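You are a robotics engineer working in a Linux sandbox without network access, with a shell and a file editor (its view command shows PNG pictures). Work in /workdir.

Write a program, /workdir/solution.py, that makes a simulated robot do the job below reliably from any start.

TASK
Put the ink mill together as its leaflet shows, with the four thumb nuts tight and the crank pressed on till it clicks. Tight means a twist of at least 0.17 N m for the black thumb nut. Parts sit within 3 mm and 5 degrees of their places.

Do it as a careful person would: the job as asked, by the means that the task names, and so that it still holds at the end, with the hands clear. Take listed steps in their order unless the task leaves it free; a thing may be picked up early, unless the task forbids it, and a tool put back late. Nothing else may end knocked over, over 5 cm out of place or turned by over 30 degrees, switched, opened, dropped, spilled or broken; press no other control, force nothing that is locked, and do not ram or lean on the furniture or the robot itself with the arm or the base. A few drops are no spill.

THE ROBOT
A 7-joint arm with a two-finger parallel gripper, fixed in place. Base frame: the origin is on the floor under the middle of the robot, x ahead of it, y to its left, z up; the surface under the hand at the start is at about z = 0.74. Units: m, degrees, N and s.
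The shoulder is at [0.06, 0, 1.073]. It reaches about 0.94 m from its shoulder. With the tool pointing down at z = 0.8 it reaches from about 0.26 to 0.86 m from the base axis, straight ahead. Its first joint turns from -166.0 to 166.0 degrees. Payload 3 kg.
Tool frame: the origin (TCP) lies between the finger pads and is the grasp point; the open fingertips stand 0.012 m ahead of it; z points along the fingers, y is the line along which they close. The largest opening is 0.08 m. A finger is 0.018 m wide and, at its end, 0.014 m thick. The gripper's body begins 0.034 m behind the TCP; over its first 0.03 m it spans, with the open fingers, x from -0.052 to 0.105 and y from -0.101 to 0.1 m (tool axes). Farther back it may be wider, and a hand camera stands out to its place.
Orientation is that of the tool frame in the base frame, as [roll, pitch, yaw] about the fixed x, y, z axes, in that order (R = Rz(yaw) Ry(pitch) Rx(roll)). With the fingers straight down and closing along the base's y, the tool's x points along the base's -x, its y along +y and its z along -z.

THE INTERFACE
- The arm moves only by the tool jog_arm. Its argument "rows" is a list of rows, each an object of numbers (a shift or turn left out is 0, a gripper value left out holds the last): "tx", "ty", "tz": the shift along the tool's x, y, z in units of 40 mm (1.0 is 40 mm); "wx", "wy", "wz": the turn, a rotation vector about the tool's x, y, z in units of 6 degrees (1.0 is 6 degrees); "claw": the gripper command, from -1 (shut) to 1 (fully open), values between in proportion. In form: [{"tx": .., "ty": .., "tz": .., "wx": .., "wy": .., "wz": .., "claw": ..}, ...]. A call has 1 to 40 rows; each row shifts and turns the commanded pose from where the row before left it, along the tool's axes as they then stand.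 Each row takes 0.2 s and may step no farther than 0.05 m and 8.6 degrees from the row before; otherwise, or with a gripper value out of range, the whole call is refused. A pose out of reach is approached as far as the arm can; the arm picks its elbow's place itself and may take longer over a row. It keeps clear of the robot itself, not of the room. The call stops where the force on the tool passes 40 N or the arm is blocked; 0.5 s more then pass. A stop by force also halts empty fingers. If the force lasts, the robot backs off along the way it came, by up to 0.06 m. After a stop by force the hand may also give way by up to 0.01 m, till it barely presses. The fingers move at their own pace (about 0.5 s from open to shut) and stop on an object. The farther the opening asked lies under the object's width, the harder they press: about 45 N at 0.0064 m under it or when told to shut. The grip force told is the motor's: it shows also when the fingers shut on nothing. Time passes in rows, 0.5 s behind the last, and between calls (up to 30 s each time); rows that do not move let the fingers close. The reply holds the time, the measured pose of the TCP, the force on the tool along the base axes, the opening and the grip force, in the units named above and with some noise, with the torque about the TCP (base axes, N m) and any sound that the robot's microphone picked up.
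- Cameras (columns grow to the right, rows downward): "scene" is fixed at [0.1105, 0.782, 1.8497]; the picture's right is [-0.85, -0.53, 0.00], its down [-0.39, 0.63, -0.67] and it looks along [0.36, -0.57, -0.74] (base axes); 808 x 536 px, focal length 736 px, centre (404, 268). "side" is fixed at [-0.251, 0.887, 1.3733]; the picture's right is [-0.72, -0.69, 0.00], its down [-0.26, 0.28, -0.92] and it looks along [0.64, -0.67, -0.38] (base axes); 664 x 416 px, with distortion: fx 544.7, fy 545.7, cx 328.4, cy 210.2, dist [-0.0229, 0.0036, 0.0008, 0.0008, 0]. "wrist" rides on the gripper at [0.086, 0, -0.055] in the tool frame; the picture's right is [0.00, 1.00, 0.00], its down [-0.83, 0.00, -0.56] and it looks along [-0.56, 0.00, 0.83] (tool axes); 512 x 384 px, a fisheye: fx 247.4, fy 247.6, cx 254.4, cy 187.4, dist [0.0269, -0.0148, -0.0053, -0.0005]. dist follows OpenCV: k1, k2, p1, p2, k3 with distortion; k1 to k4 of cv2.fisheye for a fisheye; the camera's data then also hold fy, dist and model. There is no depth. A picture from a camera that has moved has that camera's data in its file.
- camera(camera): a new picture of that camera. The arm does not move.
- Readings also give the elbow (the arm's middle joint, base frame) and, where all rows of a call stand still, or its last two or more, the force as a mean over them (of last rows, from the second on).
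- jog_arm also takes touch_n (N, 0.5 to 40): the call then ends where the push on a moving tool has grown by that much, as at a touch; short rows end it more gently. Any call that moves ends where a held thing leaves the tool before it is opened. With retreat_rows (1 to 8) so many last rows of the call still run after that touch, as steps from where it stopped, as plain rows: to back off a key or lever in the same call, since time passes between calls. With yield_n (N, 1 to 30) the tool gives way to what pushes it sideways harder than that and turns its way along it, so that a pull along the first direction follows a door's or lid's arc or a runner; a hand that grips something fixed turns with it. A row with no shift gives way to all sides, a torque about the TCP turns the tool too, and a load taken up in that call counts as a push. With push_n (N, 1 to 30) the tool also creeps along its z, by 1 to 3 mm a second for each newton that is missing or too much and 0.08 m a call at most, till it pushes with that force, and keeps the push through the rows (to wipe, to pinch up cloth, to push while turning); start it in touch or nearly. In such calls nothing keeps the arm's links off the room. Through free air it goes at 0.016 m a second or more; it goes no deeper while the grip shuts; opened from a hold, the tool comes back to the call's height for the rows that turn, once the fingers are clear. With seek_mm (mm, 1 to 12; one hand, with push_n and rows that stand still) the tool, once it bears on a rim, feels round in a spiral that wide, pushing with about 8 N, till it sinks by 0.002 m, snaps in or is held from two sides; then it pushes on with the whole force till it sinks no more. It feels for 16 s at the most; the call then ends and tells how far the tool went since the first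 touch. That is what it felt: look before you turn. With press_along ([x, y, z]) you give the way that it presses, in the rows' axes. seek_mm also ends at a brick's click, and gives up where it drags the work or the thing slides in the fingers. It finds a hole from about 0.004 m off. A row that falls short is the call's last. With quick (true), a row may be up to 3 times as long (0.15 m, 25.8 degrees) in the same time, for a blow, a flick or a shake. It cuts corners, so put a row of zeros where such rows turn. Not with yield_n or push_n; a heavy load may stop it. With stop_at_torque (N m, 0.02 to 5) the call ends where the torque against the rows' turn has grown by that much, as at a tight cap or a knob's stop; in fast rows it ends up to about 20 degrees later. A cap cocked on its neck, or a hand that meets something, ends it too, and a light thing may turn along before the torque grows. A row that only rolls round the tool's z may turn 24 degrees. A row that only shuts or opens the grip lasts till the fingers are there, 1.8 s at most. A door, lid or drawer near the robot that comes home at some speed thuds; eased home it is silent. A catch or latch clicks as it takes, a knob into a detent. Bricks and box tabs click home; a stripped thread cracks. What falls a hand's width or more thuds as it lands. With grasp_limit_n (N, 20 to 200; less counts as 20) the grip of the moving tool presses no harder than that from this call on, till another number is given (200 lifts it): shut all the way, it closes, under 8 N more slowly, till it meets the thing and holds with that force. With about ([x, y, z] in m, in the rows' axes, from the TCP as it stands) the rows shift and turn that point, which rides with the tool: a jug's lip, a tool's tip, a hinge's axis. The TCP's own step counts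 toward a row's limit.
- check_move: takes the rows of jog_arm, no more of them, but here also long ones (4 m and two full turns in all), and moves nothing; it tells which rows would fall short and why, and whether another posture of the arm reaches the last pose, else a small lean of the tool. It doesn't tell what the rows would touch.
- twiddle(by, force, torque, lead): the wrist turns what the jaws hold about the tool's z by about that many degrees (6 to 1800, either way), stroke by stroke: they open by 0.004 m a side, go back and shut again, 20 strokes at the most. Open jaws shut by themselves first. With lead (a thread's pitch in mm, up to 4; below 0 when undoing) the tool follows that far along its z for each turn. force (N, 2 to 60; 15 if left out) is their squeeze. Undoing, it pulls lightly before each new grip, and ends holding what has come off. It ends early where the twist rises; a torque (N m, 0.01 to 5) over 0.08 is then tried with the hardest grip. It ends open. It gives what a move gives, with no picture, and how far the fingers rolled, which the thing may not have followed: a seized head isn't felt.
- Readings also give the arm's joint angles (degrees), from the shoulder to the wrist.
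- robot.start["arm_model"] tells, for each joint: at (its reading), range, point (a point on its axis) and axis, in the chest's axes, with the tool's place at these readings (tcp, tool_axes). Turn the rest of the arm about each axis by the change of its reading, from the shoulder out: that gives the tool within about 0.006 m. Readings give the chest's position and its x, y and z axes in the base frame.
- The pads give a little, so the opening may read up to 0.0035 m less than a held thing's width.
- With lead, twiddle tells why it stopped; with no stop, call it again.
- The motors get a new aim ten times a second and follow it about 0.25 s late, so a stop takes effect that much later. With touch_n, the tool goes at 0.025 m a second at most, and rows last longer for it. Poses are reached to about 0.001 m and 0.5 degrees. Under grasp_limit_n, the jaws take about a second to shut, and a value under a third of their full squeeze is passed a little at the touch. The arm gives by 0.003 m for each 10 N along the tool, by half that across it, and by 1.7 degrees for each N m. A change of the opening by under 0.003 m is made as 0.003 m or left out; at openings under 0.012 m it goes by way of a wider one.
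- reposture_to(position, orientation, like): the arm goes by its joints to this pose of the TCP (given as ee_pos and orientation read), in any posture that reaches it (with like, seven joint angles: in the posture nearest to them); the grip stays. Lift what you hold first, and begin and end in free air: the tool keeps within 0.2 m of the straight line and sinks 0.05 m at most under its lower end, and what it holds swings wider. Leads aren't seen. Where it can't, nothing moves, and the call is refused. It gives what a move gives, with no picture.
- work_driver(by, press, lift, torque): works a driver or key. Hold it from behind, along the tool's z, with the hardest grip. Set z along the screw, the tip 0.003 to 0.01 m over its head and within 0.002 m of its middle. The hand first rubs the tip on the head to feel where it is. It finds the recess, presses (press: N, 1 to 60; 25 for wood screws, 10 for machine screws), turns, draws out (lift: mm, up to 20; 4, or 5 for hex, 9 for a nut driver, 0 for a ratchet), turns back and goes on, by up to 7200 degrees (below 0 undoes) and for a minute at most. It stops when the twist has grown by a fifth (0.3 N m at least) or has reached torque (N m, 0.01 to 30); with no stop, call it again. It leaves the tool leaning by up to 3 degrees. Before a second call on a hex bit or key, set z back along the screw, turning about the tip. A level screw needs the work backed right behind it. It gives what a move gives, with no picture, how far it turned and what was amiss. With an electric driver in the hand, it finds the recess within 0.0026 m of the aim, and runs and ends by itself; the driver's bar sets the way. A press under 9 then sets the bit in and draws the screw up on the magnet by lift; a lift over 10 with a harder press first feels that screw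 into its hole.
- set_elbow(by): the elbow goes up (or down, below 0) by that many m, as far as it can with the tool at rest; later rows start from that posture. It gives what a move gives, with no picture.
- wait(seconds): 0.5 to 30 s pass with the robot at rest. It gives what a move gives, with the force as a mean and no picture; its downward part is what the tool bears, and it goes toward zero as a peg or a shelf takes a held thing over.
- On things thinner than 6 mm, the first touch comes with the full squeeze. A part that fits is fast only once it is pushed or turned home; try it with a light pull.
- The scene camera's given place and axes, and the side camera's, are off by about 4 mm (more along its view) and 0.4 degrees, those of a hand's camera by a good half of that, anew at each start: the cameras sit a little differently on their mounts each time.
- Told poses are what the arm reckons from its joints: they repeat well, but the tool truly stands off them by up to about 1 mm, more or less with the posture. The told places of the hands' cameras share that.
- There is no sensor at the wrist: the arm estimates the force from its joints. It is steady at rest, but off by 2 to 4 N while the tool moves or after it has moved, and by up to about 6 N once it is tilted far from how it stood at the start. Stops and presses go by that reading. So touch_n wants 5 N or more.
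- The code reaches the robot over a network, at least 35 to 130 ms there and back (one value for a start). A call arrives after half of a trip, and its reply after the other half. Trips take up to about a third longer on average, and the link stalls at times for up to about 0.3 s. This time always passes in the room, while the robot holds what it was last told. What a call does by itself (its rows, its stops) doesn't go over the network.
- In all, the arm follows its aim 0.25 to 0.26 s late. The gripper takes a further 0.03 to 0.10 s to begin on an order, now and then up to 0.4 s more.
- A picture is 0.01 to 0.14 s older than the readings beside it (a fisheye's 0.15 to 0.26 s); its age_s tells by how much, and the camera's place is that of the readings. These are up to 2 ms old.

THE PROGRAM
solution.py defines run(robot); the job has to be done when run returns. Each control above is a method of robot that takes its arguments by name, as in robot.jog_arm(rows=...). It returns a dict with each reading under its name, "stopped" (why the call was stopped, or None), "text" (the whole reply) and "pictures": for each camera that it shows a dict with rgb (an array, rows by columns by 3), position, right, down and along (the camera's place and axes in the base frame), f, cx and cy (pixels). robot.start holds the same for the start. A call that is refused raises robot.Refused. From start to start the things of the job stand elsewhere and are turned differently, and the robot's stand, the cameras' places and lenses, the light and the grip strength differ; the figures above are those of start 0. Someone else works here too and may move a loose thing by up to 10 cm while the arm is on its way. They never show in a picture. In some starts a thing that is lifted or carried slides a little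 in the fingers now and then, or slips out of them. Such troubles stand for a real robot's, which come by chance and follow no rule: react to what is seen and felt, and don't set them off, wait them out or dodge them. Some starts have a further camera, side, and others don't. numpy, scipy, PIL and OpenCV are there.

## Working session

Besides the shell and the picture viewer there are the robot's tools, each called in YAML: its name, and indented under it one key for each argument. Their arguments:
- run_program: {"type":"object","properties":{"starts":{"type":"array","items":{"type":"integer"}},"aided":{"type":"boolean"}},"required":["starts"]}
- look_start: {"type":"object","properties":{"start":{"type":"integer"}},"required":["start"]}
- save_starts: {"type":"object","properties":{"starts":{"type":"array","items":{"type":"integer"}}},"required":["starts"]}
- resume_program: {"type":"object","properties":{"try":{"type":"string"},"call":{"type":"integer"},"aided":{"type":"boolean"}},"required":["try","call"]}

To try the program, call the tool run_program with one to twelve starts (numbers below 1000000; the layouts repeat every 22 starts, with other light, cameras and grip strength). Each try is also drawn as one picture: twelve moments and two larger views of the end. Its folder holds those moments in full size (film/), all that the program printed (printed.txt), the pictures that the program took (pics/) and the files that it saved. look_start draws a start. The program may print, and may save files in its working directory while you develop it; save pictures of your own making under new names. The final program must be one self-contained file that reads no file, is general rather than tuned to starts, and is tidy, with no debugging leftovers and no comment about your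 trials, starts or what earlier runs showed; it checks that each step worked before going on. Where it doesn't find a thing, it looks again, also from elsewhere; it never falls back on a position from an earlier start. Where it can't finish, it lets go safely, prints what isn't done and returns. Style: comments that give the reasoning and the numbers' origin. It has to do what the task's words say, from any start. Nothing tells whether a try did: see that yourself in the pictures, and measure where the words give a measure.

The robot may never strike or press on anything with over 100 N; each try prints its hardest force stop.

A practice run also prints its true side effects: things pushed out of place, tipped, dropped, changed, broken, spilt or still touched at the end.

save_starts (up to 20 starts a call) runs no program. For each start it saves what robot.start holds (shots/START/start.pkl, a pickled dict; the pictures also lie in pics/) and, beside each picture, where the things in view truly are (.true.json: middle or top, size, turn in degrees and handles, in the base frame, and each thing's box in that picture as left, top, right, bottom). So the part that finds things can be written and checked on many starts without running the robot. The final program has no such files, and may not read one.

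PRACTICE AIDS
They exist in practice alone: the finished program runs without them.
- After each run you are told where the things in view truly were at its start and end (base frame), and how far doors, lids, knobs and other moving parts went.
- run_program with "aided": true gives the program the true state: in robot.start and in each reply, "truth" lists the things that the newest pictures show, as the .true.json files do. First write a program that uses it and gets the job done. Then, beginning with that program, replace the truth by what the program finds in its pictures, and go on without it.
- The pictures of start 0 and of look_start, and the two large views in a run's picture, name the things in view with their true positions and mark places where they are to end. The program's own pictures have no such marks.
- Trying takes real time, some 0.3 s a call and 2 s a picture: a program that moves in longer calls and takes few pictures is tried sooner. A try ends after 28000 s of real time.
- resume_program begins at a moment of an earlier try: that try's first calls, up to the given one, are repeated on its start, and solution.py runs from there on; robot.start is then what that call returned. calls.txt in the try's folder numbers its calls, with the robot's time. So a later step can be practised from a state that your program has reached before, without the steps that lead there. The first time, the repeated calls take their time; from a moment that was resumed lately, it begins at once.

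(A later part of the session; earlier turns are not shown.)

run_program:
  starts: [119,126,127,128,129,130,131,132,133,134,135,136]

```text
start 119: the program ran to its end; ended at 1232 s after 763 calls; force stops 0; side effects: none; picture: runs/040_start119/film.png
truly, at the start (base frame, m): blue catch dish middle [0.476, -0.098, 0.748], turned -36.0 degrees; brass bearing block middle [0.544, 0.024, 0.751], turned -90.0 degrees; brass bearing block middle [0.591, 0.287, 0.751], turned 28.0 degrees; brass bearing block middle [0.707, 0.133, 0.751], turned -165.0 degrees; brass bearing block middle [0.515, 0.222, 0.751], turned -120.0 degrees; brass bearing block middle [0.721, 0.377, 0.751], turned 72.0 degrees; brass bearing block middle [0.796, 0.195, 0.751], turned 167.0 degrees; white roller middle [0.602, -0.227, 0.764], turned 168.0 degrees; white roller middle [0.723, -0.254, 0.764], turned 168.0 degrees; grey drive roller middle [0.658, -0.248, 0.764], turned -13.0 degrees; cap bar middle [0.343, 0.085, 0.751], turned -61.0 degrees; cap bar middle [0.639, 0.209, 0.751], turned -10.0 degrees; copper hopper middle [0.84, 0.307, 0.758], turned 102.0 degrees; red gear guard middle [0.744, -0.389, 0.777], turned -64.0 degrees; black thumb nut middle [0.519, 0.065, 0.748], turned 160.0 degrees; black thumb nut middle [0.495, 0.266, 0.748], turned -79.0 degrees
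truly, at the end (base frame, m): blue catch dish middle [0.63, -0.021, 0.76], turned 90.0 degrees; brass bearing block middle [0.667, 0.035, 0.797], turned -90.0 degrees; brass bearing block middle [0.667, -0.074, 0.797], turned -90.0 degrees; brass bearing block middle [0.704, -0.074, 0.797], turned -90.0 degrees; brass bearing block middle [0.63, -0.074, 0.797], turned -90.0 degrees; brass bearing block middle [0.704, 0.034, 0.797], turned 90.0 degrees; brass bearing block middle [0.63, 0.034, 0.797], turned 90.0 degrees; white roller middle [0.63, -0.014, 0.802], turned 180.0 degrees; white roller middle [0.704, -0.012, 0.802], turned -180.0 degrees; grey drive roller middle [0.667, -0.019, 0.802], turned 180.0 degrees; cap bar middle [0.666, 0.034, 0.819], turned -91.0 degrees; cap bar middle [0.667, -0.074, 0.819], turned -90.0 degrees; copper hopper middle [0.686, -0.02, 0.839], turned 91.0 degrees; red gear guard middle [0.667, 0.059, 0.789], turned -90.0 degrees; black thumb nut middle [0.601, 0.034, 0.829], turned -84.0 degrees; black thumb nut middle [0.733, -0.074, 0.829], turned -150.0 degrees

start 126: the program ran to its end; ended at 1152 s after 685 calls; force stops 0; side effects: none; picture: runs/040_start126/film.png
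truly, at the start (base frame, m): blue catch dish middle [0.047, -0.54, 0.748], turned 174.0 degrees; brass bearing block middle [0.404, -0.688, 0.751], turned -93.0 degrees; brass bearing block middle [0.391, -0.399, 0.751], turned -147.0 degrees; brass bearing block middle [0.701, -0.231, 0.751], turned 134.0 degrees; brass bearing block middle [0.38, -0.247, 0.751], turned -18.0 degrees; brass bearing block middle [0.586, -0.299, 0.751], turned 175.0 degrees; brass bearing block middle [0.556, -0.338, 0.751], turned 72.0 degrees; white roller middle [0.208, -0.665, 0.764], turned 141.0 degrees; white roller middle [0.303, -0.744, 0.764], turned 141.0 degrees; grey drive roller middle [0.248, -0.709, 0.764], turned -40.0 degrees; cap bar middle [0.272, -0.401, 0.751], turned -3.0 degrees; cap bar middle [0.565, -0.396, 0.751], turned -50.0 degrees; copper hopper middle [0.705, -0.463, 0.758], turned -101.0 degrees; red gear guard middle [0.147, -0.838, 0.777], turned -138.0 degrees; black thumb nut middle [0.436, -0.214, 0.748], turned 22.0 degrees; black thumb nut middle [0.483, -0.128, 0.748], turned 139.0 degrees
truly, at the end (base frame, m): blue catch dish middle [0.36, -0.531, 0.76], turned -136.0 degrees; brass bearing block middle [0.374, -0.621, 0.797], turned -135.0 degrees; brass bearing block middle [0.451, -0.544, 0.797], turned 45.0 degrees; brass bearing block middle [0.348, -0.594, 0.797], turned 45.0 degrees; brass bearing block middle [0.322, -0.568, 0.797], turned 45.0 degrees; brass bearing block middle [0.425, -0.518, 0.797], turned 45.0 degrees; white roller middle [0.419, -0.577, 0.802], turned 135.0 degrees; white roller middle [0.366, -0.525, 0.802], turned 135.0 degrees; grey drive roller middle [0.387, -0.556, 0.802], turned 135.0 degrees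; cap bar middle [0.349, -0.595, 0.819], turned 45.0 degrees; cap bar middle [0.425, -0.519, 0.819], turned -135.0 degrees; copper hopper middle [0.4, -0.57, 0.839], turned 45.0 degrees; red gear guard middle [0.442, -0.501, 0.789], turned -135.0 degrees; black thumb nut middle [0.302, -0.548, 0.829], turned 147.0 degrees; black thumb nut middle [0.472, -0.565, 0.829], turned -91.0 degrees; black thumb nut middle [0.395, -0.641, 0.829], turned -137.0 degrees

start 127: the program ran to its end; ended at 1220 s after 730 calls; force stops 0; side effects: none; picture: runs/040_start127/film.png
truly, at the start (base frame, m): blue catch dish middle [0.677, 0.093, 0.748], turned 120.0 degrees; brass bearing block middle [0.488, 0.422, 0.751], turned 105.0 degrees; brass bearing block middle [0.636, 0.178, 0.751], turned -30.0 degrees; brass bearing block middle [0.474, 0.705, 0.751], turned -17.0 degrees; brass bearing block middle [0.303, 0.411, 0.751], turned 38.0 degrees; brass bearing block middle [0.534, 0.233, 0.751], turned 148.0 degrees; brass bearing block middle [0.468, 0.496, 0.751], turned -157.0 degrees; white roller middle [0.754, 0.229, 0.764], turned -126.0 degrees; white roller middle [0.829, 0.328, 0.764], turned -126.0 degrees; grey drive roller middle [0.796, 0.272, 0.764], turned 53.0 degrees; cap bar middle [0.45, 0.771, 0.751], turned 114.0 degrees; cap bar middle [0.387, 0.563, 0.751], turned -32.0 degrees; copper hopper middle [0.568, 0.569, 0.758], turned 80.0 degrees; red gear guard middle [0.926, 0.191, 0.777], turned -21.0 degrees; black thumb nut middle [0.275, 0.615, 0.748], turned 110.0 degrees; black thumb nut middle [0.456, 0.641, 0.748], turned 47.0 degrees
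truly, at the end (base frame, m): blue catch dish middle [0.601, 0.361, 0.76], turned -45.0 degrees; brass bearing block middle [0.563, 0.398, 0.797], turned 135.0 degrees; brass bearing block middle [0.639, 0.322, 0.797], turned -45.0 degrees; brass bearing block middle [0.589, 0.425, 0.797], turned -45.0 degrees; brass bearing block middle [0.691, 0.374, 0.797], turned -45.0 degrees; brass bearing block middle [0.615, 0.451, 0.797], turned 135.0 degrees; brass bearing block middle [0.666, 0.349, 0.797], turned 135.0 degrees; white roller middle [0.647, 0.418, 0.802], turned 45.0 degrees; white roller middle [0.596, 0.365, 0.802], turned -135.0 degrees; grey drive roller middle [0.627, 0.387, 0.802], turned -135.0 degrees; cap bar middle [0.589, 0.424, 0.819], turned 135.0 degrees; cap bar middle [0.666, 0.349, 0.819], turned 135.0 degrees; copper hopper middle [0.64, 0.4, 0.839], turned 135.0 degrees; red gear guard middle [0.572, 0.442, 0.789], turned -45.0 degrees; black thumb nut middle [0.542, 0.378, 0.829], turned -3.0 degrees; black thumb nut middle [0.636, 0.472, 0.829], turned 84.0 degrees

start 128: the program ran to its end; ended at 1346 s after 783 calls; force stops 0; side effects: none; picture: runs/040_start128/film.png
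truly, at the start (base frame, m): blue catch dish middle [0.628, -0.673, 0.748], turned -45.0 degrees; brass bearing block middle [0.62, 0.053, 0.751], turned -46.0 degrees; brass bearing block middle [0.648, 0.106, 0.751], turned -48.0 degrees; brass bearing block middle [0.843, 0.124, 0.751], turned 110.0 degrees; brass bearing block middle [0.365, -0.098, 0.751], turned 67.0 degrees; brass bearing block middle [0.671, -0.002, 0.751], turned 168.0 degrees; brass bearing block middle [0.571, 0.176, 0.751], turned 23.0 degrees; white roller middle [0.601, -0.395, 0.764], turned 159.0 degrees; white roller middle [0.717, -0.44, 0.764], turned 159.0 degrees; grey drive roller middle [0.654, -0.424, 0.764], turned -22.0 degrees; cap bar middle [0.445, -0.306, 0.751], turned 126.0 degrees; cap bar middle [0.569, -0.018, 0.751], turned -176.0 degrees; copper hopper middle [0.741, -0.015, 0.758], turned -89.0 degrees; red gear guard middle [0.74, -0.549, 0.777], turned -96.0 degrees; black thumb nut middle [0.629, -0.072, 0.748], turned 149.0 degrees; black thumb nut middle [0.402, -0.027, 0.748], turned 35.0 degrees
truly, at the end (base frame, m): blue catch dish middle [0.631, -0.219, 0.76], turned 89.0 degrees; brass bearing block middle [0.63, -0.274, 0.797], turned -90.0 degrees; brass bearing block middle [0.704, -0.166, 0.797], turned -90.0 degrees; brass bearing block middle [0.63, -0.166, 0.797], turned 90.0 degrees; brass bearing block middle [0.667, -0.274, 0.797], turned 90.0 degrees; brass bearing block middle [0.667, -0.166, 0.797], turned 90.0 degrees; brass bearing block middle [0.704, -0.274, 0.797], turned -90.0 degrees; white roller middle [0.63, -0.213, 0.802], turned -180.0 degrees; white roller middle [0.705, -0.211, 0.802], turned -180.0 degrees; grey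 drive roller middle [0.667, -0.22, 0.802], turned -180.0 degrees; cap bar middle [0.666, -0.166, 0.819], turned -90.0 degrees; cap bar middle [0.667, -0.274, 0.819], turned -90.0 degrees; copper hopper middle [0.685, -0.22, 0.839], turned -90.0 degrees; red gear guard middle [0.667, -0.142, 0.79], turned -90.0 degrees; black thumb nut middle [0.733, -0.274, 0.829], turned -157.0 degrees; black thumb nut middle [0.733, -0.166, 0.829], turned -54.0 degrees

start 129: the program ran to its end; ended at 1346 s after 796 calls; force stops 0; side effects: none; picture: runs/040_start129/film.png
truly, at the start (base frame, m): blue catch dish middle [0.382, 0.352, 0.748], turned -115.0 degrees; brass bearing block middle [0.527, 0.275, 0.751], turned -3.0 degrees; brass bearing block middle [0.51, 0.316, 0.751], turned -24.0 degrees; brass bearing block middle [0.302, 0.549, 0.751], turned 53.0 degrees; brass bearing block middle [0.344, 0.568, 0.751], turned -83.0 degrees; brass bearing block middle [0.299, 0.467, 0.751], turned -41.0 degrees; brass bearing block middle [0.327, 0.722, 0.751], turned -115.0 degrees; white roller middle [0.714, 0.3, 0.764], turned -127.0 degrees; white roller middle [0.79, 0.398, 0.764], turned -127.0 degrees; grey drive roller middle [0.756, 0.342, 0.764], turned 52.0 degrees; cap bar middle [0.395, 0.592, 0.751], turned 42.0 degrees; cap bar middle [0.246, 0.682, 0.751], turned -121.0 degrees; copper hopper middle [0.474, 0.707, 0.758], turned 114.0 degrees; red gear guard middle [0.799, 0.172, 0.777], turned -39.0 degrees; black thumb nut middle [0.378, 0.455, 0.748], turned 166.0 degrees; black thumb nut middle [0.351, 0.807, 0.748], turned -1.0 degrees
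truly, at the end (base frame, m): blue catch dish middle [0.53, 0.431, 0.76], turned 135.0 degrees; brass bearing block middle [0.62, 0.445, 0.797], turned -45.0 degrees; brass bearing block middle [0.568, 0.393, 0.797], turned -45.0 degrees; brass bearing block middle [0.544, 0.522, 0.797], turned -45.0 degrees; brass bearing block middle [0.518, 0.496, 0.797], turned 135.0 degrees; brass bearing block middle [0.594, 0.419, 0.797], turned -45.0 degrees; brass bearing block middle [0.492, 0.47, 0.797], turned -45.0 degrees; white roller middle [0.577, 0.489, 0.802], turned -135.0 degrees; white roller middle [0.525, 0.437, 0.802], turned -135.0 degrees; grey drive roller middle [0.556, 0.457, 0.802], turned -135.0 degrees; cap bar middle [0.595, 0.419, 0.819], turned 135.0 degrees; cap bar middle [0.518, 0.495, 0.819], turned -45.0 degrees; copper hopper middle [0.57, 0.471, 0.839], turned 135.0 degrees; red gear guard middle [0.501, 0.513, 0.79], turned -45.0 degrees; black thumb nut middle [0.548, 0.373, 0.829], turned 22.0 degrees; black thumb nut middle [0.472, 0.449, 0.829], turned 170.0 degrees

start 130: the program ran to its end; ended at 1488 s after 866 calls; force stops 0; side effects: none; picture: runs/040_start130/film.png
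truly, at the start (base frame, m): blue catch dish middle [0.455, -0.162, 0.748], turned 142.0 degrees; brass bearing block middle [0.555, -0.274, 0.751], turned 18.0 degrees; brass bearing block middle [0.81, -0.241, 0.751], turned 72.0 degrees; brass bearing block middle [0.383, -0.008, 0.751], turned -143.0 degrees; brass bearing block middle [0.542, -0.173, 0.751], turned -100.0 degrees; brass bearing block middle [0.564, 0.226, 0.751], turned 45.0 degrees; brass bearing block middle [0.636, 0.034, 0.751], turned -151.0 degrees; white roller middle [0.66, -0.416, 0.764], turned -180.0 degrees; white roller middle [0.784, -0.416, 0.764], turned -180.0 degrees; grey drive roller middle [0.719, -0.424, 0.764], turned -1.0 degrees; cap bar middle [0.688, -0.028, 0.751], turned 1.0 degrees; cap bar middle [0.721, -0.003, 0.751], turned -1.0 degrees; copper hopper middle [0.772, 0.021, 0.758], turned -93.0 degrees; red gear guard middle [0.627, -0.597, 0.777], turned -101.0 degrees; black thumb nut middle [0.507, 0.013, 0.748], turned 176.0 degrees; black thumb nut middle [0.74, 0.128, 0.748], turned 164.0 degrees
truly, at the end (base frame, m): blue catch dish middle [0.63, -0.22, 0.76], turned -89.0 degrees; brass bearing block middle [0.667, -0.165, 0.797], turned 90.0 degrees; brass bearing block middle [0.63, -0.274, 0.797], turned 90.0 degrees; brass bearing block middle [0.704, -0.274, 0.797], turned 90.0 degrees; brass bearing block middle [0.704, -0.165, 0.797], turned 90.0 degrees; brass bearing block middle [0.63, -0.166, 0.797], turned 90.0 degrees; brass bearing block middle [0.667, -0.274, 0.797], turned -90.0 degrees; white roller middle [0.704, -0.211, 0.802], turned -180.0 degrees; white roller middle [0.631, -0.212, 0.802], turned 180.0 degrees; grey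 drive roller middle [0.667, -0.219, 0.802], turned 180.0 degrees; cap bar middle [0.667, -0.165, 0.819], turned 90.0 degrees; cap bar middle [0.666, -0.274, 0.819], turned 90.0 degrees; copper hopper middle [0.685, -0.22, 0.839], turned -90.0 degrees; red gear guard middle [0.668, -0.141, 0.79], turned -90.0 degrees; black thumb nut middle [0.601, -0.274, 0.829], turned 138.0 degrees; black thumb nut middle [0.733, -0.274, 0.829], turned 38.0 degrees

start 131: the program ran to its end; ended at 1288 s after 792 calls; force stops 0; side effects: none; picture: runs/040_start131/film.png
truly, at the start (base frame, m): blue catch dish middle [0.419, -0.276, 0.748], turned -112.0 degrees; brass bearing block middle [0.848, 0.081, 0.751], turned 57.0 degrees; brass bearing block middle [0.786, -0.292, 0.751], turned 160.0 degrees; brass bearing block middle [0.69, 0.154, 0.751], turned -169.0 degrees; brass bearing block middle [0.517, -0.075, 0.751], turned 14.0 degrees; brass bearing block middle [0.424, 0.066, 0.751], turned -131.0 degrees; brass bearing block middle [0.563, -0.049, 0.751], turned 67.0 degrees; white roller middle [0.632, -0.42, 0.764], turned -179.0 degrees; white roller middle [0.756, -0.419, 0.764], turned -179.0 degrees; grey drive roller middle [0.691, -0.427, 0.764], turned 0.0 degrees; cap bar middle [0.496, -0.176, 0.751], turned 94.0 degrees; cap bar middle [0.658, -0.012, 0.751], turned -44.0 degrees; copper hopper middle [0.788, 0.002, 0.758], turned -90.0 degrees; red gear guard middle [0.702, -0.605, 0.777], turned -65.0 degrees; black thumb nut middle [0.652, 0.163, 0.748], turned 177.0 degrees; black thumb nut middle [0.543, -0.226, 0.748], turned -101.0 degrees
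truly, at the end (base frame, m): blue catch dish middle [0.63, -0.22, 0.76], turned -90.0 degrees; brass bearing block middle [0.704, -0.166, 0.797], turned -90.0 degrees; brass bearing block middle [0.63, -0.166, 0.797], turned 90.0 degrees; brass bearing block middle [0.667, -0.166, 0.797], turned 90.0 degrees; brass bearing block middle [0.667, -0.274, 0.797], turned 90.0 degrees; brass bearing block middle [0.63, -0.273, 0.797], turned -90.0 degrees; brass bearing block middle [0.704, -0.274, 0.797], turned 90.0 degrees; white roller middle [0.705, -0.212, 0.802], turned -180.0 degrees; white roller middle [0.629, -0.213, 0.802], turned 180.0 degrees; grey drive roller middle [0.667, -0.219, 0.802], turned 180.0 degrees; cap bar middle [0.668, -0.166, 0.819], turned 90.0 degrees; cap bar middle [0.668, -0.274, 0.819], turned -90.0 degrees; copper hopper middle [0.687, -0.22, 0.839], turned -90.0 degrees; red gear guard middle [0.667, -0.142, 0.789], turned -90.0 degrees; black thumb nut middle [0.733, -0.274, 0.829], turned -10.0 degrees; black thumb nut middle [0.601, -0.166, 0.829], turned -139.0 degrees

start 132: the program ran to its end; ended at 1336 s after 781 calls; force stops 0; side effects: none; picture: runs/040_start132/film.png
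truly, at the start (base frame, m): blue catch dish middle [0.429, -0.026, 0.748], turned 94.0 degrees; brass bearing block middle [0.57, 0.304, 0.751], turned 136.0 degrees; brass bearing block middle [0.548, 0.218, 0.751], turned -97.0 degrees; brass bearing block middle [0.805, 0.072, 0.751], turned -39.0 degrees; brass bearing block middle [0.804, -0.085, 0.751], turned -58.0 degrees; brass bearing block middle [0.712, 0.382, 0.751], turned 174.0 degrees; brass bearing block middle [0.503, 0.331, 0.751], turned -12.0 degrees; white roller middle [0.679, -0.223, 0.764], turned 180.0 degrees; white roller middle [0.803, -0.225, 0.764], turned 180.0 degrees; grey drive roller middle [0.739, -0.232, 0.764], turned -1.0 degrees; cap bar middle [0.432, 0.198, 0.751], turned 50.0 degrees; cap bar middle [0.763, 0.221, 0.751], turned -35.0 degrees; copper hopper middle [0.905, 0.253, 0.758], turned 4.0 degrees; red gear guard middle [0.706, -0.366, 0.777], turned -92.0 degrees; black thumb nut middle [0.612, 0.143, 0.748], turned -144.0 degrees; black thumb nut middle [0.803, 0.342, 0.748], turned -76.0 degrees
truly, at the end (base frame, m): blue catch dish middle [0.63, -0.02, 0.76], turned -90.0 degrees; brass bearing block middle [0.667, -0.074, 0.797], turned 90.0 degrees; brass bearing block middle [0.704, -0.073, 0.797], turned -90.0 degrees; brass bearing block middle [0.63, 0.034, 0.797], turned -90.0 degrees; brass bearing block middle [0.667, 0.035, 0.797], turned 90.0 degrees; brass bearing block middle [0.704, 0.035, 0.797], turned 90.0 degrees; brass bearing block middle [0.63, -0.074, 0.797], turned -90.0 degrees; white roller middle [0.704, -0.011, 0.802], turned -180.0 degrees; white roller middle [0.63, -0.013, 0.802], turned 180.0 degrees; grey drive roller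 middle [0.667, -0.019, 0.802], turned 180.0 degrees; cap bar middle [0.667, -0.074, 0.819], turned 90.0 degrees; cap bar middle [0.667, 0.034, 0.819], turned -90.0 degrees; copper hopper middle [0.685, -0.02, 0.839], turned 90.0 degrees; red gear guard middle [0.667, 0.059, 0.79], turned -90.0 degrees; black thumb nut middle [0.733, 0.034, 0.829], turned 124.0 degrees; black thumb nut middle [0.601, 0.034, 0.829], turned 130.0 degrees

start 133: the program ran to its end; ended at 1297 s after 753 calls; force stops 0; side effects: none; picture: runs/040_start133/film.png
truly, at the start (base frame, m): blue catch dish middle [0.586, -0.326, 0.748], turned -108.0 degrees; brass bearing block middle [0.764, 0.345, 0.751], turned -3.0 degrees; brass bearing block middle [0.571, -0.168, 0.751], turned 139.0 degrees; brass bearing block middle [0.589, 0.049, 0.751], turned 119.0 degrees; brass bearing block middle [0.71, -0.179, 0.751], turned -44.0 degrees; brass bearing block middle [0.855, 0.04, 0.751], turned -168.0 degrees; brass bearing block middle [0.711, 0.081, 0.751], turned 91.0 degrees; white roller middle [0.724, -0.295, 0.764], turned -170.0 degrees; white roller middle [0.847, -0.274, 0.764], turned -170.0 degrees; grey drive roller middle [0.784, -0.293, 0.764], turned 9.0 degrees; cap bar middle [0.448, 0.292, 0.751], turned 9.0 degrees; cap bar middle [0.591, -0.06, 0.751], turned -16.0 degrees; copper hopper middle [0.866, 0.254, 0.758], turned 129.0 degrees; red gear guard middle [0.786, -0.449, 0.777], turned -113.0 degrees; black thumb nut middle [0.458, 0.121, 0.748], turned -157.0 degrees; black thumb nut middle [0.666, 0.356, 0.748], turned -89.0 degrees
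truly, at the end (base frame, m): blue catch dish middle [0.681, -0.07, 0.76], turned -90.0 degrees; brass bearing block middle [0.68, -0.015, 0.797], turned -90.0 degrees; brass bearing block middle [0.754, -0.124, 0.797], turned -90.0 degrees; brass bearing block middle [0.717, -0.124, 0.797], turned 90.0 degrees; brass bearing block middle [0.717, -0.015, 0.797], turned 90.0 degrees; brass bearing block middle [0.68, -0.124, 0.797], turned 90.0 degrees; white roller middle [0.755, -0.061, 0.802], turned -180.0 degrees; white roller middle [0.681, -0.063, 0.802], turned 180.0 degrees; grey drive roller middle [0.717, -0.069, 0.802], turned 180.0 degrees; cap bar middle [0.717, -0.015, 0.819], turned -90.0 degrees; cap bar middle [0.717, -0.124, 0.819], turned 90.0 degrees; copper hopper middle [0.736, -0.07, 0.839], turned 90.0 degrees; red gear guard middle [0.717, 0.008, 0.79], turned -90.0 degrees; black thumb nut middle [0.651, -0.016, 0.829], turned 71.0 degrees; black thumb nut middle [0.783, -0.016, 0.829], turned 115.0 degrees; black thumb nut middle [0.651, -0.124, 0.829], turned 99.0 degrees

start 134: the program ran to its end; ended at 1273 s after 761 calls; force stops 0; side effects: none; picture: runs/040_start134/film.png
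truly, at the start (base frame, m): blue catch dish middle [0.518, -0.132, 0.748], turned -166.0 degrees; brass bearing block middle [0.533, 0.005, 0.751], turned 39.0 degrees; brass bearing block middle [0.629, 0.435, 0.751], turned -175.0 degrees; brass bearing block middle [0.649, 0.499, 0.751], turned 91.0 degrees; brass bearing block middle [0.653, 0.254, 0.751], turned 59.0 degrees; brass bearing block middle [0.699, 0.293, 0.751], turned -78.0 degrees; brass bearing block middle [0.513, 0.247, 0.751], turned -177.0 degrees; white roller middle [0.673, -0.132, 0.764], turned -170.0 degrees; white roller middle [0.796, -0.112, 0.764], turned -170.0 degrees; grey drive roller middle [0.733, -0.13, 0.764], turned 9.0 degrees; cap bar middle [0.391, 0.273, 0.751], turned 43.0 degrees; cap bar middle [0.814, 0.396, 0.751], turned 141.0 degrees; copper hopper middle [0.788, 0.126, 0.758], turned 76.0 degrees; red gear guard middle [0.713, -0.245, 0.777], turned -88.0 degrees; black thumb nut middle [0.581, 0.37, 0.748], turned 64.0 degrees; black thumb nut middle [0.614, 0.209, 0.748], turned 11.0 degrees
truly, at the end (base frame, m): blue catch dish middle [0.629, 0.079, 0.76], turned -90.0 degrees; brass bearing block middle [0.704, 0.134, 0.797], turned 90.0 degrees; brass bearing block middle [0.63, 0.026, 0.797], turned -90.0 degrees; brass bearing block middle [0.667, 0.135, 0.797], turned 90.0 degrees; brass bearing block middle [0.667, 0.026, 0.797], turned -90.0 degrees; brass bearing block middle [0.704, 0.026, 0.797], turned -90.0 degrees; brass bearing block middle [0.63, 0.134, 0.797], turned 90.0 degrees; white roller middle [0.705, 0.088, 0.802], turned -180.0 degrees; white roller middle [0.63, 0.088, 0.802], turned 0.0 degrees; grey drive roller middle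 [0.668, 0.081, 0.802], turned 0.0 degrees; cap bar middle [0.667, 0.027, 0.819], turned 90.0 degrees; cap bar middle [0.667, 0.134, 0.819], turned 89.0 degrees; copper hopper middle [0.686, 0.08, 0.839], turned 90.0 degrees; red gear guard middle [0.667, 0.158, 0.79], turned -90.0 degrees; black thumb nut middle [0.733, 0.026, 0.829], turned 179.0 degrees; black thumb nut middle [0.601, 0.134, 0.829], turned -22.0 degrees

start 135: the program ran to its end; ended at 1284 s after 811 calls; force stops 0; side effects: none; picture: runs/040_start135/film.png
truly, at the start (base frame, m): blue catch dish middle [0.432, -0.414, 0.748], turned -42.0 degrees; brass bearing block middle [0.533, 0.023, 0.751], turned 41.0 degrees; brass bearing block middle [0.666, 0.084, 0.751], turned -31.0 degrees; brass bearing block middle [0.486, 0.181, 0.751], turned -54.0 degrees; brass bearing block middle [0.548, -0.199, 0.751], turned 160.0 degrees; brass bearing block middle [0.713, -0.266, 0.751], turned -72.0 degrees; brass bearing block middle [0.589, 0.232, 0.751], turned -137.0 degrees; white roller middle [0.6, -0.361, 0.764], turned 159.0 degrees; white roller middle [0.715, -0.406, 0.764], turned 159.0 degrees; grey drive roller middle [0.652, -0.39, 0.764], turned -22.0 degrees; cap bar middle [0.493, -0.191, 0.751], turned 166.0 degrees; cap bar middle [0.759, 0.033, 0.751], turned -2.0 degrees; copper hopper middle [0.47, -0.059, 0.758], turned -19.0 degrees; red gear guard middle [0.69, -0.559, 0.777], turned -123.0 degrees; black thumb nut middle [0.736, 0.193, 0.748], turned 130.0 degrees; black thumb nut middle [0.608, 0.036, 0.748], turned -3.0 degrees
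truly, at the end (base frame, m): blue catch dish middle [0.629, -0.169, 0.76], turned 90.0 degrees; brass bearing block middle [0.704, -0.224, 0.797], turned -90.0 degrees; brass bearing block middle [0.63, -0.224, 0.797], turned -90.0 degrees; brass bearing block middle [0.704, -0.115, 0.797], turned -90.0 degrees; brass bearing block middle [0.667, -0.115, 0.797], turned -90.0 degrees; brass bearing block middle [0.667, -0.224, 0.797], turned -90.0 degrees; white roller middle [0.63, -0.164, 0.802], turned -180.0 degrees; white roller middle [0.704, -0.161, 0.802], turned -180.0 degrees; grey drive roller middle [0.667, -0.169, 0.802], turned -180.0 degrees; cap bar middle [0.667, -0.116, 0.819], turned -90.0 degrees; cap bar middle [0.667, -0.224, 0.819], turned 90.0 degrees; copper hopper middle [0.685, -0.17, 0.839], turned -90.0 degrees; red gear guard middle [0.668, -0.091, 0.789], turned -90.0 degrees; black thumb nut middle [0.733, -0.116, 0.829], turned 131.0 degrees; black thumb nut middle [0.601, -0.224, 0.829], turned -129.0 degrees; black thumb nut middle [0.601, -0.116, 0.829], turned -116.0 degrees

start 136: the program ran to its end; ended at 1440 s after 802 calls; force stops 0; side effects: none; picture: runs/040_start136/film.png
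truly, at the start (base frame, m): blue catch dish middle [0.456, -0.443, 0.748], turned 36.0 degrees; brass bearing block middle [0.589, -0.031, 0.751], turned 171.0 degrees; brass bearing block middle [0.774, -0.134, 0.751], turned -164.0 degrees; brass bearing block middle [0.661, 0.01, 0.751], turned -63.0 degrees; brass bearing block middle [0.574, -0.386, 0.751], turned -19.0 degrees; brass bearing block middle [0.785, 0.01, 0.751], turned 134.0 degrees; brass bearing block middle [0.38, 0.004, 0.751], turned -87.0 degrees; white roller middle [0.65, -0.403, 0.764], turned -159.0 degrees; white roller middle [0.766, -0.361, 0.764], turned -159.0 degrees; grey drive roller middle [0.708, -0.39, 0.764], turned 20.0 degrees; cap bar middle [0.61, 0.285, 0.751], turned -91.0 degrees; cap bar middle [0.643, 0.174, 0.751], turned 153.0 degrees; copper hopper middle [0.88, 0.159, 0.758], turned -104.0 degrees; red gear guard middle [0.646, -0.525, 0.777], turned -98.0 degrees; black thumb nut middle [0.478, -0.11, 0.748], turned -84.0 degrees; black thumb nut middle [0.61, 0.02, 0.748], turned 133.0 degrees
truly, at the end (base frame, m): blue catch dish middle [0.63, -0.17, 0.76], turned 89.0 degrees; brass bearing block middle [0.63, -0.223, 0.797], turned -90.0 degrees; brass bearing block middle [0.63, -0.116, 0.797], turned -90.0 degrees; brass bearing block middle [0.704, -0.224, 0.797], turned -90.0 degrees; brass bearing block middle [0.667, -0.224, 0.797], turned 90.0 degrees; brass bearing block middle [0.667, -0.115, 0.797], turned 90.0 degrees; brass bearing block middle [0.704, -0.116, 0.797], turned -90.0 degrees; white roller middle [0.705, -0.161, 0.802], turned -180.0 degrees; white roller middle [0.629, -0.163, 0.802], turned 180.0 degrees; grey drive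 roller middle [0.667, -0.169, 0.802], turned -180.0 degrees; cap bar middle [0.668, -0.224, 0.819], turned 90.0 degrees; cap bar middle [0.668, -0.116, 0.819], turned 90.0 degrees; copper hopper middle [0.686, -0.171, 0.839], turned 90.0 degrees; red gear guard middle [0.668, -0.092, 0.79], turned -90.0 degrees; black thumb nut middle [0.601, -0.224, 0.829], turned -59.0 degrees; black thumb nut middle [0.733, -0.116, 0.829], turned 129.0 degrees
```

```bash
cd /workdir/dev && python rep.py 040 | cut -c1-160; ls /workdir/runs/040_start134 | grep -v "^[cs][0-9]"; cat /workdir/runs/040_start134/printed.txt | head
```

```text
== 040_start119 step 18 calls 763 t 1231.9  cal0.733 12:0.26 13:0.32 14:0.35 15:0.05 15:0.32 
   6/135 take 3.93 True 0.0148 0.034 [0.757 15 0.766 -11.3 -21.2 61.8] skew 24 [-5.43e-10 0 26.8]
   6/140 or slid 0.457 0.99 [-3.2 -1.0 0.3 | -3.6 0.5 0.2] SLID
   9/189 or slid 0.338 0.884 [0.4 -0.0 5.0 | -0.4 -0.0 0.2] SLID
   18/757: heard: snap
== 040_start126 step 18 calls 685 t 1152.1  cal0.788 12:0.24 13:0.19 14:0.20 15:0.24 
   6/124 take 5.38 True 0.0148 0.044 [0.768 -63.5 0.761 10.4 5.98 29.9] skew 32.1 [0.844 -2.78e-14 21.4]
   6/129 or slid 0.667 0.947 [-2.8 -0.1 -0.9 | -0.5 -2.6 0.3] SLID
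   8/153 gone crank 0.337 (0.689) [0.0601 -0.243 0.00677]
   17/661 or slid 0.519 0.964 [-2.3 -0.4 2.0 | -0.6 -0.4 -0.1] SLID
   18/676 or slid 0.617 0.756 [1.7 -0.9 -2.1 | -2.1 -2.9 -1.4] SLID
   18/680: heard: snap
== 040_start127 step 18 calls 730 t 1219.9  cal0.833 12:0.22 13:0.26 14:0.20 15:0.22 
   17/678 take 6.69 True 0.0158 0.048 [0.887 12.4 0.815 -3.01 -37 50.9] skew 32 [25.7 0 70.5]
   17/683 in hand 0.0155 0.255 [0.3 -0.2 -0.3 | -0.4 0.2 0.3]
   17/685 in hand 0.0155 0.342 [-0.0 -0.1 -0.0 | -0.2 0.2 0.1]
   17/685 TROUBLE it has slid in the fingers
   17/687 or slid 0.315 0.5 [-8.1 0.3 -4.3 | 0.7 11.0 -0.1] SLID
   17/687 in hand 0.0155 0.5 [-8.1 0.3 -4.3 | 0.7 11.0 -0.1]
   17/687 TROUBLE it has slid in the fingers
   17/689 in hand 0.0155 0.454 [0.0 -0.1 -0.1 | -0.1 -0.0 0.1]
   18/725: heard: snap
== 040_start128 step 18 calls 783 t 1345.5  cal0.783 12:0.20 13:0.21 14:0.24 15:0.22 
   0/32 take 7.15 False 0.054 0.068 [0.881 -49.8 0.763 3.17 -39.9 185] skew 2.15e-15 [-15.1 -1.97e-10 18]
   0/46 studied dish 0.718 0.272 [0.00471 -0.000608 1]
   6/157 take 3.55 True 0.0148 0.04 [0.791 9.19 0.762 -12.8 -8.84 -5.73] skew 20.7 [2.2 -2.78e-14 22.3]
   15/590 take 5.4 False 0.0234 0.037 [0.261 5.95 0.756 1.03 9.95 174] skew 1.21e-15 [2.76 1.49e-10 15.6]
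   15/604 studied thumb nut 0.867 0.224 [0.00138 0.00367 1]
   17/745 take 4.74 True 0.0158 0.037 [0.873 -38.8 0.815 -3.12 -25.2 30.1] skew 16 [25.7 1.11e-13 70.5]
   17/750 or slid 0.567 0.916 [-1.4 -0.1 1.9 | -4.0 0.4 0.7] SLID
   18/768 or slid 0.636 0.777 [0.9 -0.1 -1.9 | -1.5 0.7 0.6] SLID
== 040_start129 step 18 calls 796 t 1346.0  cal0.773 12:0.24 13:0.19 14:0.22 15:0.27 
   0/28 studied dish 0.00843 5.78 [-0.0571 -0.083 0.995]
   0/28 found dish 0.724 [-0.219 0.044 -1.23e-05] 0
   0/28 TROUBLE the hand can't get at it
   0/30 MISS it isn't where it was
   0/32 found dish 0.931 [-0.279 0.0288 -3.14e-05] 0
   0/32 found bearing block 0.789 [-0.115 0.246 9.88e-05] 0
   0/32 found bearing block 0.757 [-0.0722 0.23 0.000101] 0
   0/32 found thumb nut 0.479 [-0.00668 -0.181 -6.77e-05] 0
   0/36 studied dish 0.658 0 [-1.63e-10 1.45e-10 1]
   0/36 TROUBLE it isn't where it was
   1/56 gone thumb nut 0.479 (0.491) [-0.00668 -0.181 -6.77e-05]
   4/105 studied bearing block 0.839 0 [-2.24e-11 5.09e-11 1]
   4/107 found cap bar 0.951 [-0.0178 0.21 0.000103] 0
   5/125 studied bearing block 0.835 0 [3.79e-11 3.5e-11 1]
   ... 29
== 040_start130 step 18 calls 866 t 1487.8  cal0.788 12:0.17 12:0.23 13:0.26 14:0.15 14:0.23 15:0.24 
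   0/29 or slid 0.811 0.937 [-0.6 0.1 0.8 | -0.1 -0.9 -0.4] SLID
   0/30: stopped in row 20: the held thing left the tool
   0/30 MISS it slipped out of the fingers
   0/53 found dish 0.664 [-0.0537 0.00172 0.0144] 7.02
   0/53 found dish 0.973 [-0.0552 0.00166 0.0161] 4.04
   0/57 studied dish 0.721 4.04 [-0.00586 0.0702 0.998]
   0/57 TROUBLE it slipped out of the fingers
   0/64 or slid 0.31 0.777 [-3.0 0.4 1.4 | -0.4 2.2 0.3] SLID
   4/127 take 2.01 True 0.0148 0.035 [0.513 -19.8 0.755 0 -0 175] skew 15 [6.54e-10 1.39e-14 15]
   4/132 or slid 0.693 0.977 [1.6 0.0 1.2 | -0.1 -0.1 0.7] SLID
   5/149 take 4.28 True 0.0148 0.032 [0.563 -28.9 0.76 -7.54 -20.1 -41.5] skew 8 [5.13 0 19.7]
   6/176 take 2.87 True 0.0148 0.039 [0.551 24.3 0.761 1.16 -11.9 -84.4] skew 19.1 [0.415 0 20.9]
   6/181 or slid 0.818 0.98 [-1.6 -0.1 -0.6 | -0.4 -0.8 0.2] SLID
   10/241 or slid 0.391 0.92 [-0.7 -0.4 2.5 | -0.5 2.0 2.1] SLID
   ... 18
== 040_start131 step 18 calls 792 t 1288.2  cal0.699 12:0.24 13:0.19 14:0.16 14:0.30 15:0.29 
   0/29 or slid 0.619 0.884 [-2.2 0.0 1.6 | -0.1 0.8 -0.1] SLID
   5/117 take 2.82 True 0.0148 0.035 [0.648 13.7 0.755 0 -0 102] skew 15 [-1.05e-09 0 15]
   6/140 take 5.66 True 0.0148 0.043 [0.781 -21.8 0.762 -14.4 -5.97 62.8] skew 30.1 [-3.42 -1.11e-13 22.4]
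   6/145 or slid 0.79 0.92 [-2.4 -0.1 -0.1 | -0.8 2.5 0.2] SLID
   11/240 seated 0.773 3.33 (0.77 0.944) [-0.1 -0.3 3.3 | 0.9 0.7 0.4] PROUD
   17/745 take 5.7 True 0.0158 0.042 [0.882 -43.3 0.815 8.39 -29.7 64] skew 24 [25.7 0 70.5]
   17/750 or slid 0.434 0.953 [0.1 0.3 4.4 | 1.1 1.3 -0.6] SLID
   18/782 or slid 0.577 0.747 [0.6 -0.9 -1.7 | -2.8 -0.5 -1.4] SLID
   18/787: heard: snap
== 040_start132 step 18 calls 781 t 1336.4  cal0.716 12:0.28 13:0.24 14:0.22 15:0.19 
   5/116 take 2.29 True 0.0148 0.032 [0.747 -6.5 0.758 -6.3 -4.94 38.1] skew 8 [-3.59e-10 0 18.2]
   6/139 take 6.44 True 0.0148 0.043 [0.747 5.6 0.762 -9.08 -12.7 194] skew 34 [-1.78 5.55e-14 22.7]
   6/144 or slid 0.321 0.893 [-5.4 0.0 -1.2 | 0.2 -3.2 -0.9] SLID
   15/548 take 1.39 True 0.0234 0.039 [0.816 24.6 0.759 0.753 -7.96 95.4] skew 8 [2.9e-09 0 18.7]
   15/553 or slid 0.617 0.902 [0.2 -0.8 -0.7 | -5.2 1.6 0.1] SLID
   15/562 studied thumb nut 0.92 0 [4.57e-11 -6.69e-11 1]
   16/676 take 9.29 False 0.044 0.06 [0.882 16.7 0.773 -28.2 -43.5 160] skew 16 [-25.3 -2.78e-14 21.2]
   16/680: stopped in row 5: the held thing left the tool
   16/681 MISS it slipped out of the fingers
   16/683 found hopper 0.856 [0.24 0.281 1.3e-05] 0
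   16/687 studied hopper 0.856 0 [4.25e-11 1.01e-11 1]
   16/687 TROUBLE it slipped out of the fingers
   16/697 take 10.1 False 0.044 0.06 [0.882 17.2 0.777 -25.6 -44.2 160] skew 12 [-25.3 0 28.2]
   16/702 or slid 0.385 0.944 [1.4 1.0 1.2 | 8.0 0.0 -0.1] SLID
   ... 16
== 040_start133 step 18 calls 753 t 1297.2  cal0.789 12:0.20 13:0.29 14:0.26 15:0.23 
   1/40 MISS it isn't where it was
   1/42 gone thumb nut 0.338 (0.636) [-0.0936 0.0553 -0.000216]
   1/42 found bearing block 0.857 [-0.162 -0.191 0.000405] 0
   1/46 studied bearing block 0.834 0 [3e-11 4.51e-12 1]
   1/46 TROUBLE it isn't where it was
   3/84 take 2.6 True 0.0148 0.036 [0.655 7.36 0.762 -15.9 1.91 -6.84] skew 16 [6.68e-10 0 22.8]
   4/111 take 4.34 True 0.0148 0.04 [0.674 -15.2 0.755 0 -0 -88.4] skew 30 [-1.78e-09 -1.11e-13 15]
   4/116 or slid 0.421 0.917 [-4.3 0.2 0.0 | 0.2 1.1 -0.8] SLID
   5/137 take 4.7 True 0.0148 0.041 [0.79 3.13 0.768 -12.1 -22.9 85.6] skew 25.8 [-3.41 0 29.5]
   5/144 in hand 0.0139 0.536 [-0.2 0.3 0.2 | -0.1 -0.0 0.2]
   8/200 studied white roller 0.556 0 [-3.34e-13 -5.68e-10 1]
   17/725 or slid 0.573 1 [-2.3 0.5 1.5 | -0.0 -0.3 0.1] SLID
   18/748: heard: snap / stopped in row 5: it sank and bears again, or is held from two sides
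== 040_start134 step 18 calls 761 t 1273.1  cal0.66 12:0.24 13:0.19 14:0.23 15:0.21 
   1/41 MISS it isn't where it was
   1/43 found bearing block 0.925 [-0.23 0.186 -0.000102] 0
   1/47 studied bearing block 0.812 0 [8.17e-12 4.22e-11 1]
   1/47 TROUBLE it isn't where it was
   5/122 take 1.55 True 0.0148 0.032 [0.772 40.2 0.758 6.22 -5.03 141] skew 8 [-1.62e-09 0 18.1]
   15/579 take 6.2 False 0.0234 0.037 [0.591 20.6 0.757 -28.1 10.5 69.5] skew 3.47e-15 [-8.7 -2.77e-10 15.1]
   15/593 studied thumb nut 0.84 0.0325 [-0.000567 -3.32e-05 1]
   18/755: heard: snap / stopped in row 5: it sank and bears again, or is held from two sides
== 040_start135 step 18 calls 811 t 1283.7  cal0.777 12:0.19 13:0.16 13:0.23 14:0.20 15:0.14 15:0.19 
   0/25 gone bearing block 0.367 (0.421) [-0.0826 -0.173 0.000202]
   5/120 take 4.26 True 0.0148 0.04 [0.525 -22.1 0.762 -5.92 -14.4 -72] skew 20.7 [2.2 2.22e-13 22.3]
   6/144 take 5.87 True 0.0148 0.044 [0.706 -22.5 0.763 13.3 8.16 71.9] skew 34 [1.78 -1.11e-13 22.8]
   18/806: heard: snap
== 040_start136 step 18 calls 802 t 1439.8  cal0.699 12:0.22 13:0.20 14:0.23 15:0.21 
   1/48: heard: thud / stopped in row 9: the held thing left the tool
   1/48 MISS it slipped out of the fingers
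   1/50 found bearing block 0.828 [-0.216 0.147 -0.000219] 0
   1/55 studied bearing block 0.802 0 [8.84e-11 3.84e-11 1]
   1/55 TROUBLE it slipped out of the fingers
   5/120 take 2.88 True 0.0148 0.039 [0.724 0.897 0.761 -10.6 -5.67 28.2] skew 19.1 [-0.415 0 20.7]
   6/143 take 6.65 False 0.0258 0.04 [0.726 -10.5 0.755 -4.42 8.97 26.3] skew 1.78e-15 [-2.67 -5.2e-10 15.1]
   6/157 studied bearing block 0.831 0.341 [0.00587 -0.000983 1]
   6/163: stopped in row 5: the held thing left the tool
   6/164 MISS it slipped out of the fingers
   6/166 found bearing block 0.849 [0.0461 0.189 0.00705] 90
   6/170 studied bearing block 0.712 90 [1.15e-10 1 -8.38e-11]
   6/170 TROUBLE it slipped out of the fingers
   6/181 take 10.4 False 0.0258 0.043 [0.65 -0.0849 0.761 29.1 -10.6 -96.4] skew 8 [12.1 1.11e-13 23]
   ... 27
calls.txt
film
film.png
log.txt
pics
printed.txt
solution.py
state0.pkl
state1.pkl
state10.pkl
state11.pkl
state12.pkl
state13.pkl
state14.pkl
state15.pkl
state16.pkl
state17.pkl
state18.pkl
state2.pkl
state3.pkl
state4.pkl
state5.pkl
state6.pkl
state7.pkl
state8.pkl
state9.pkl
```

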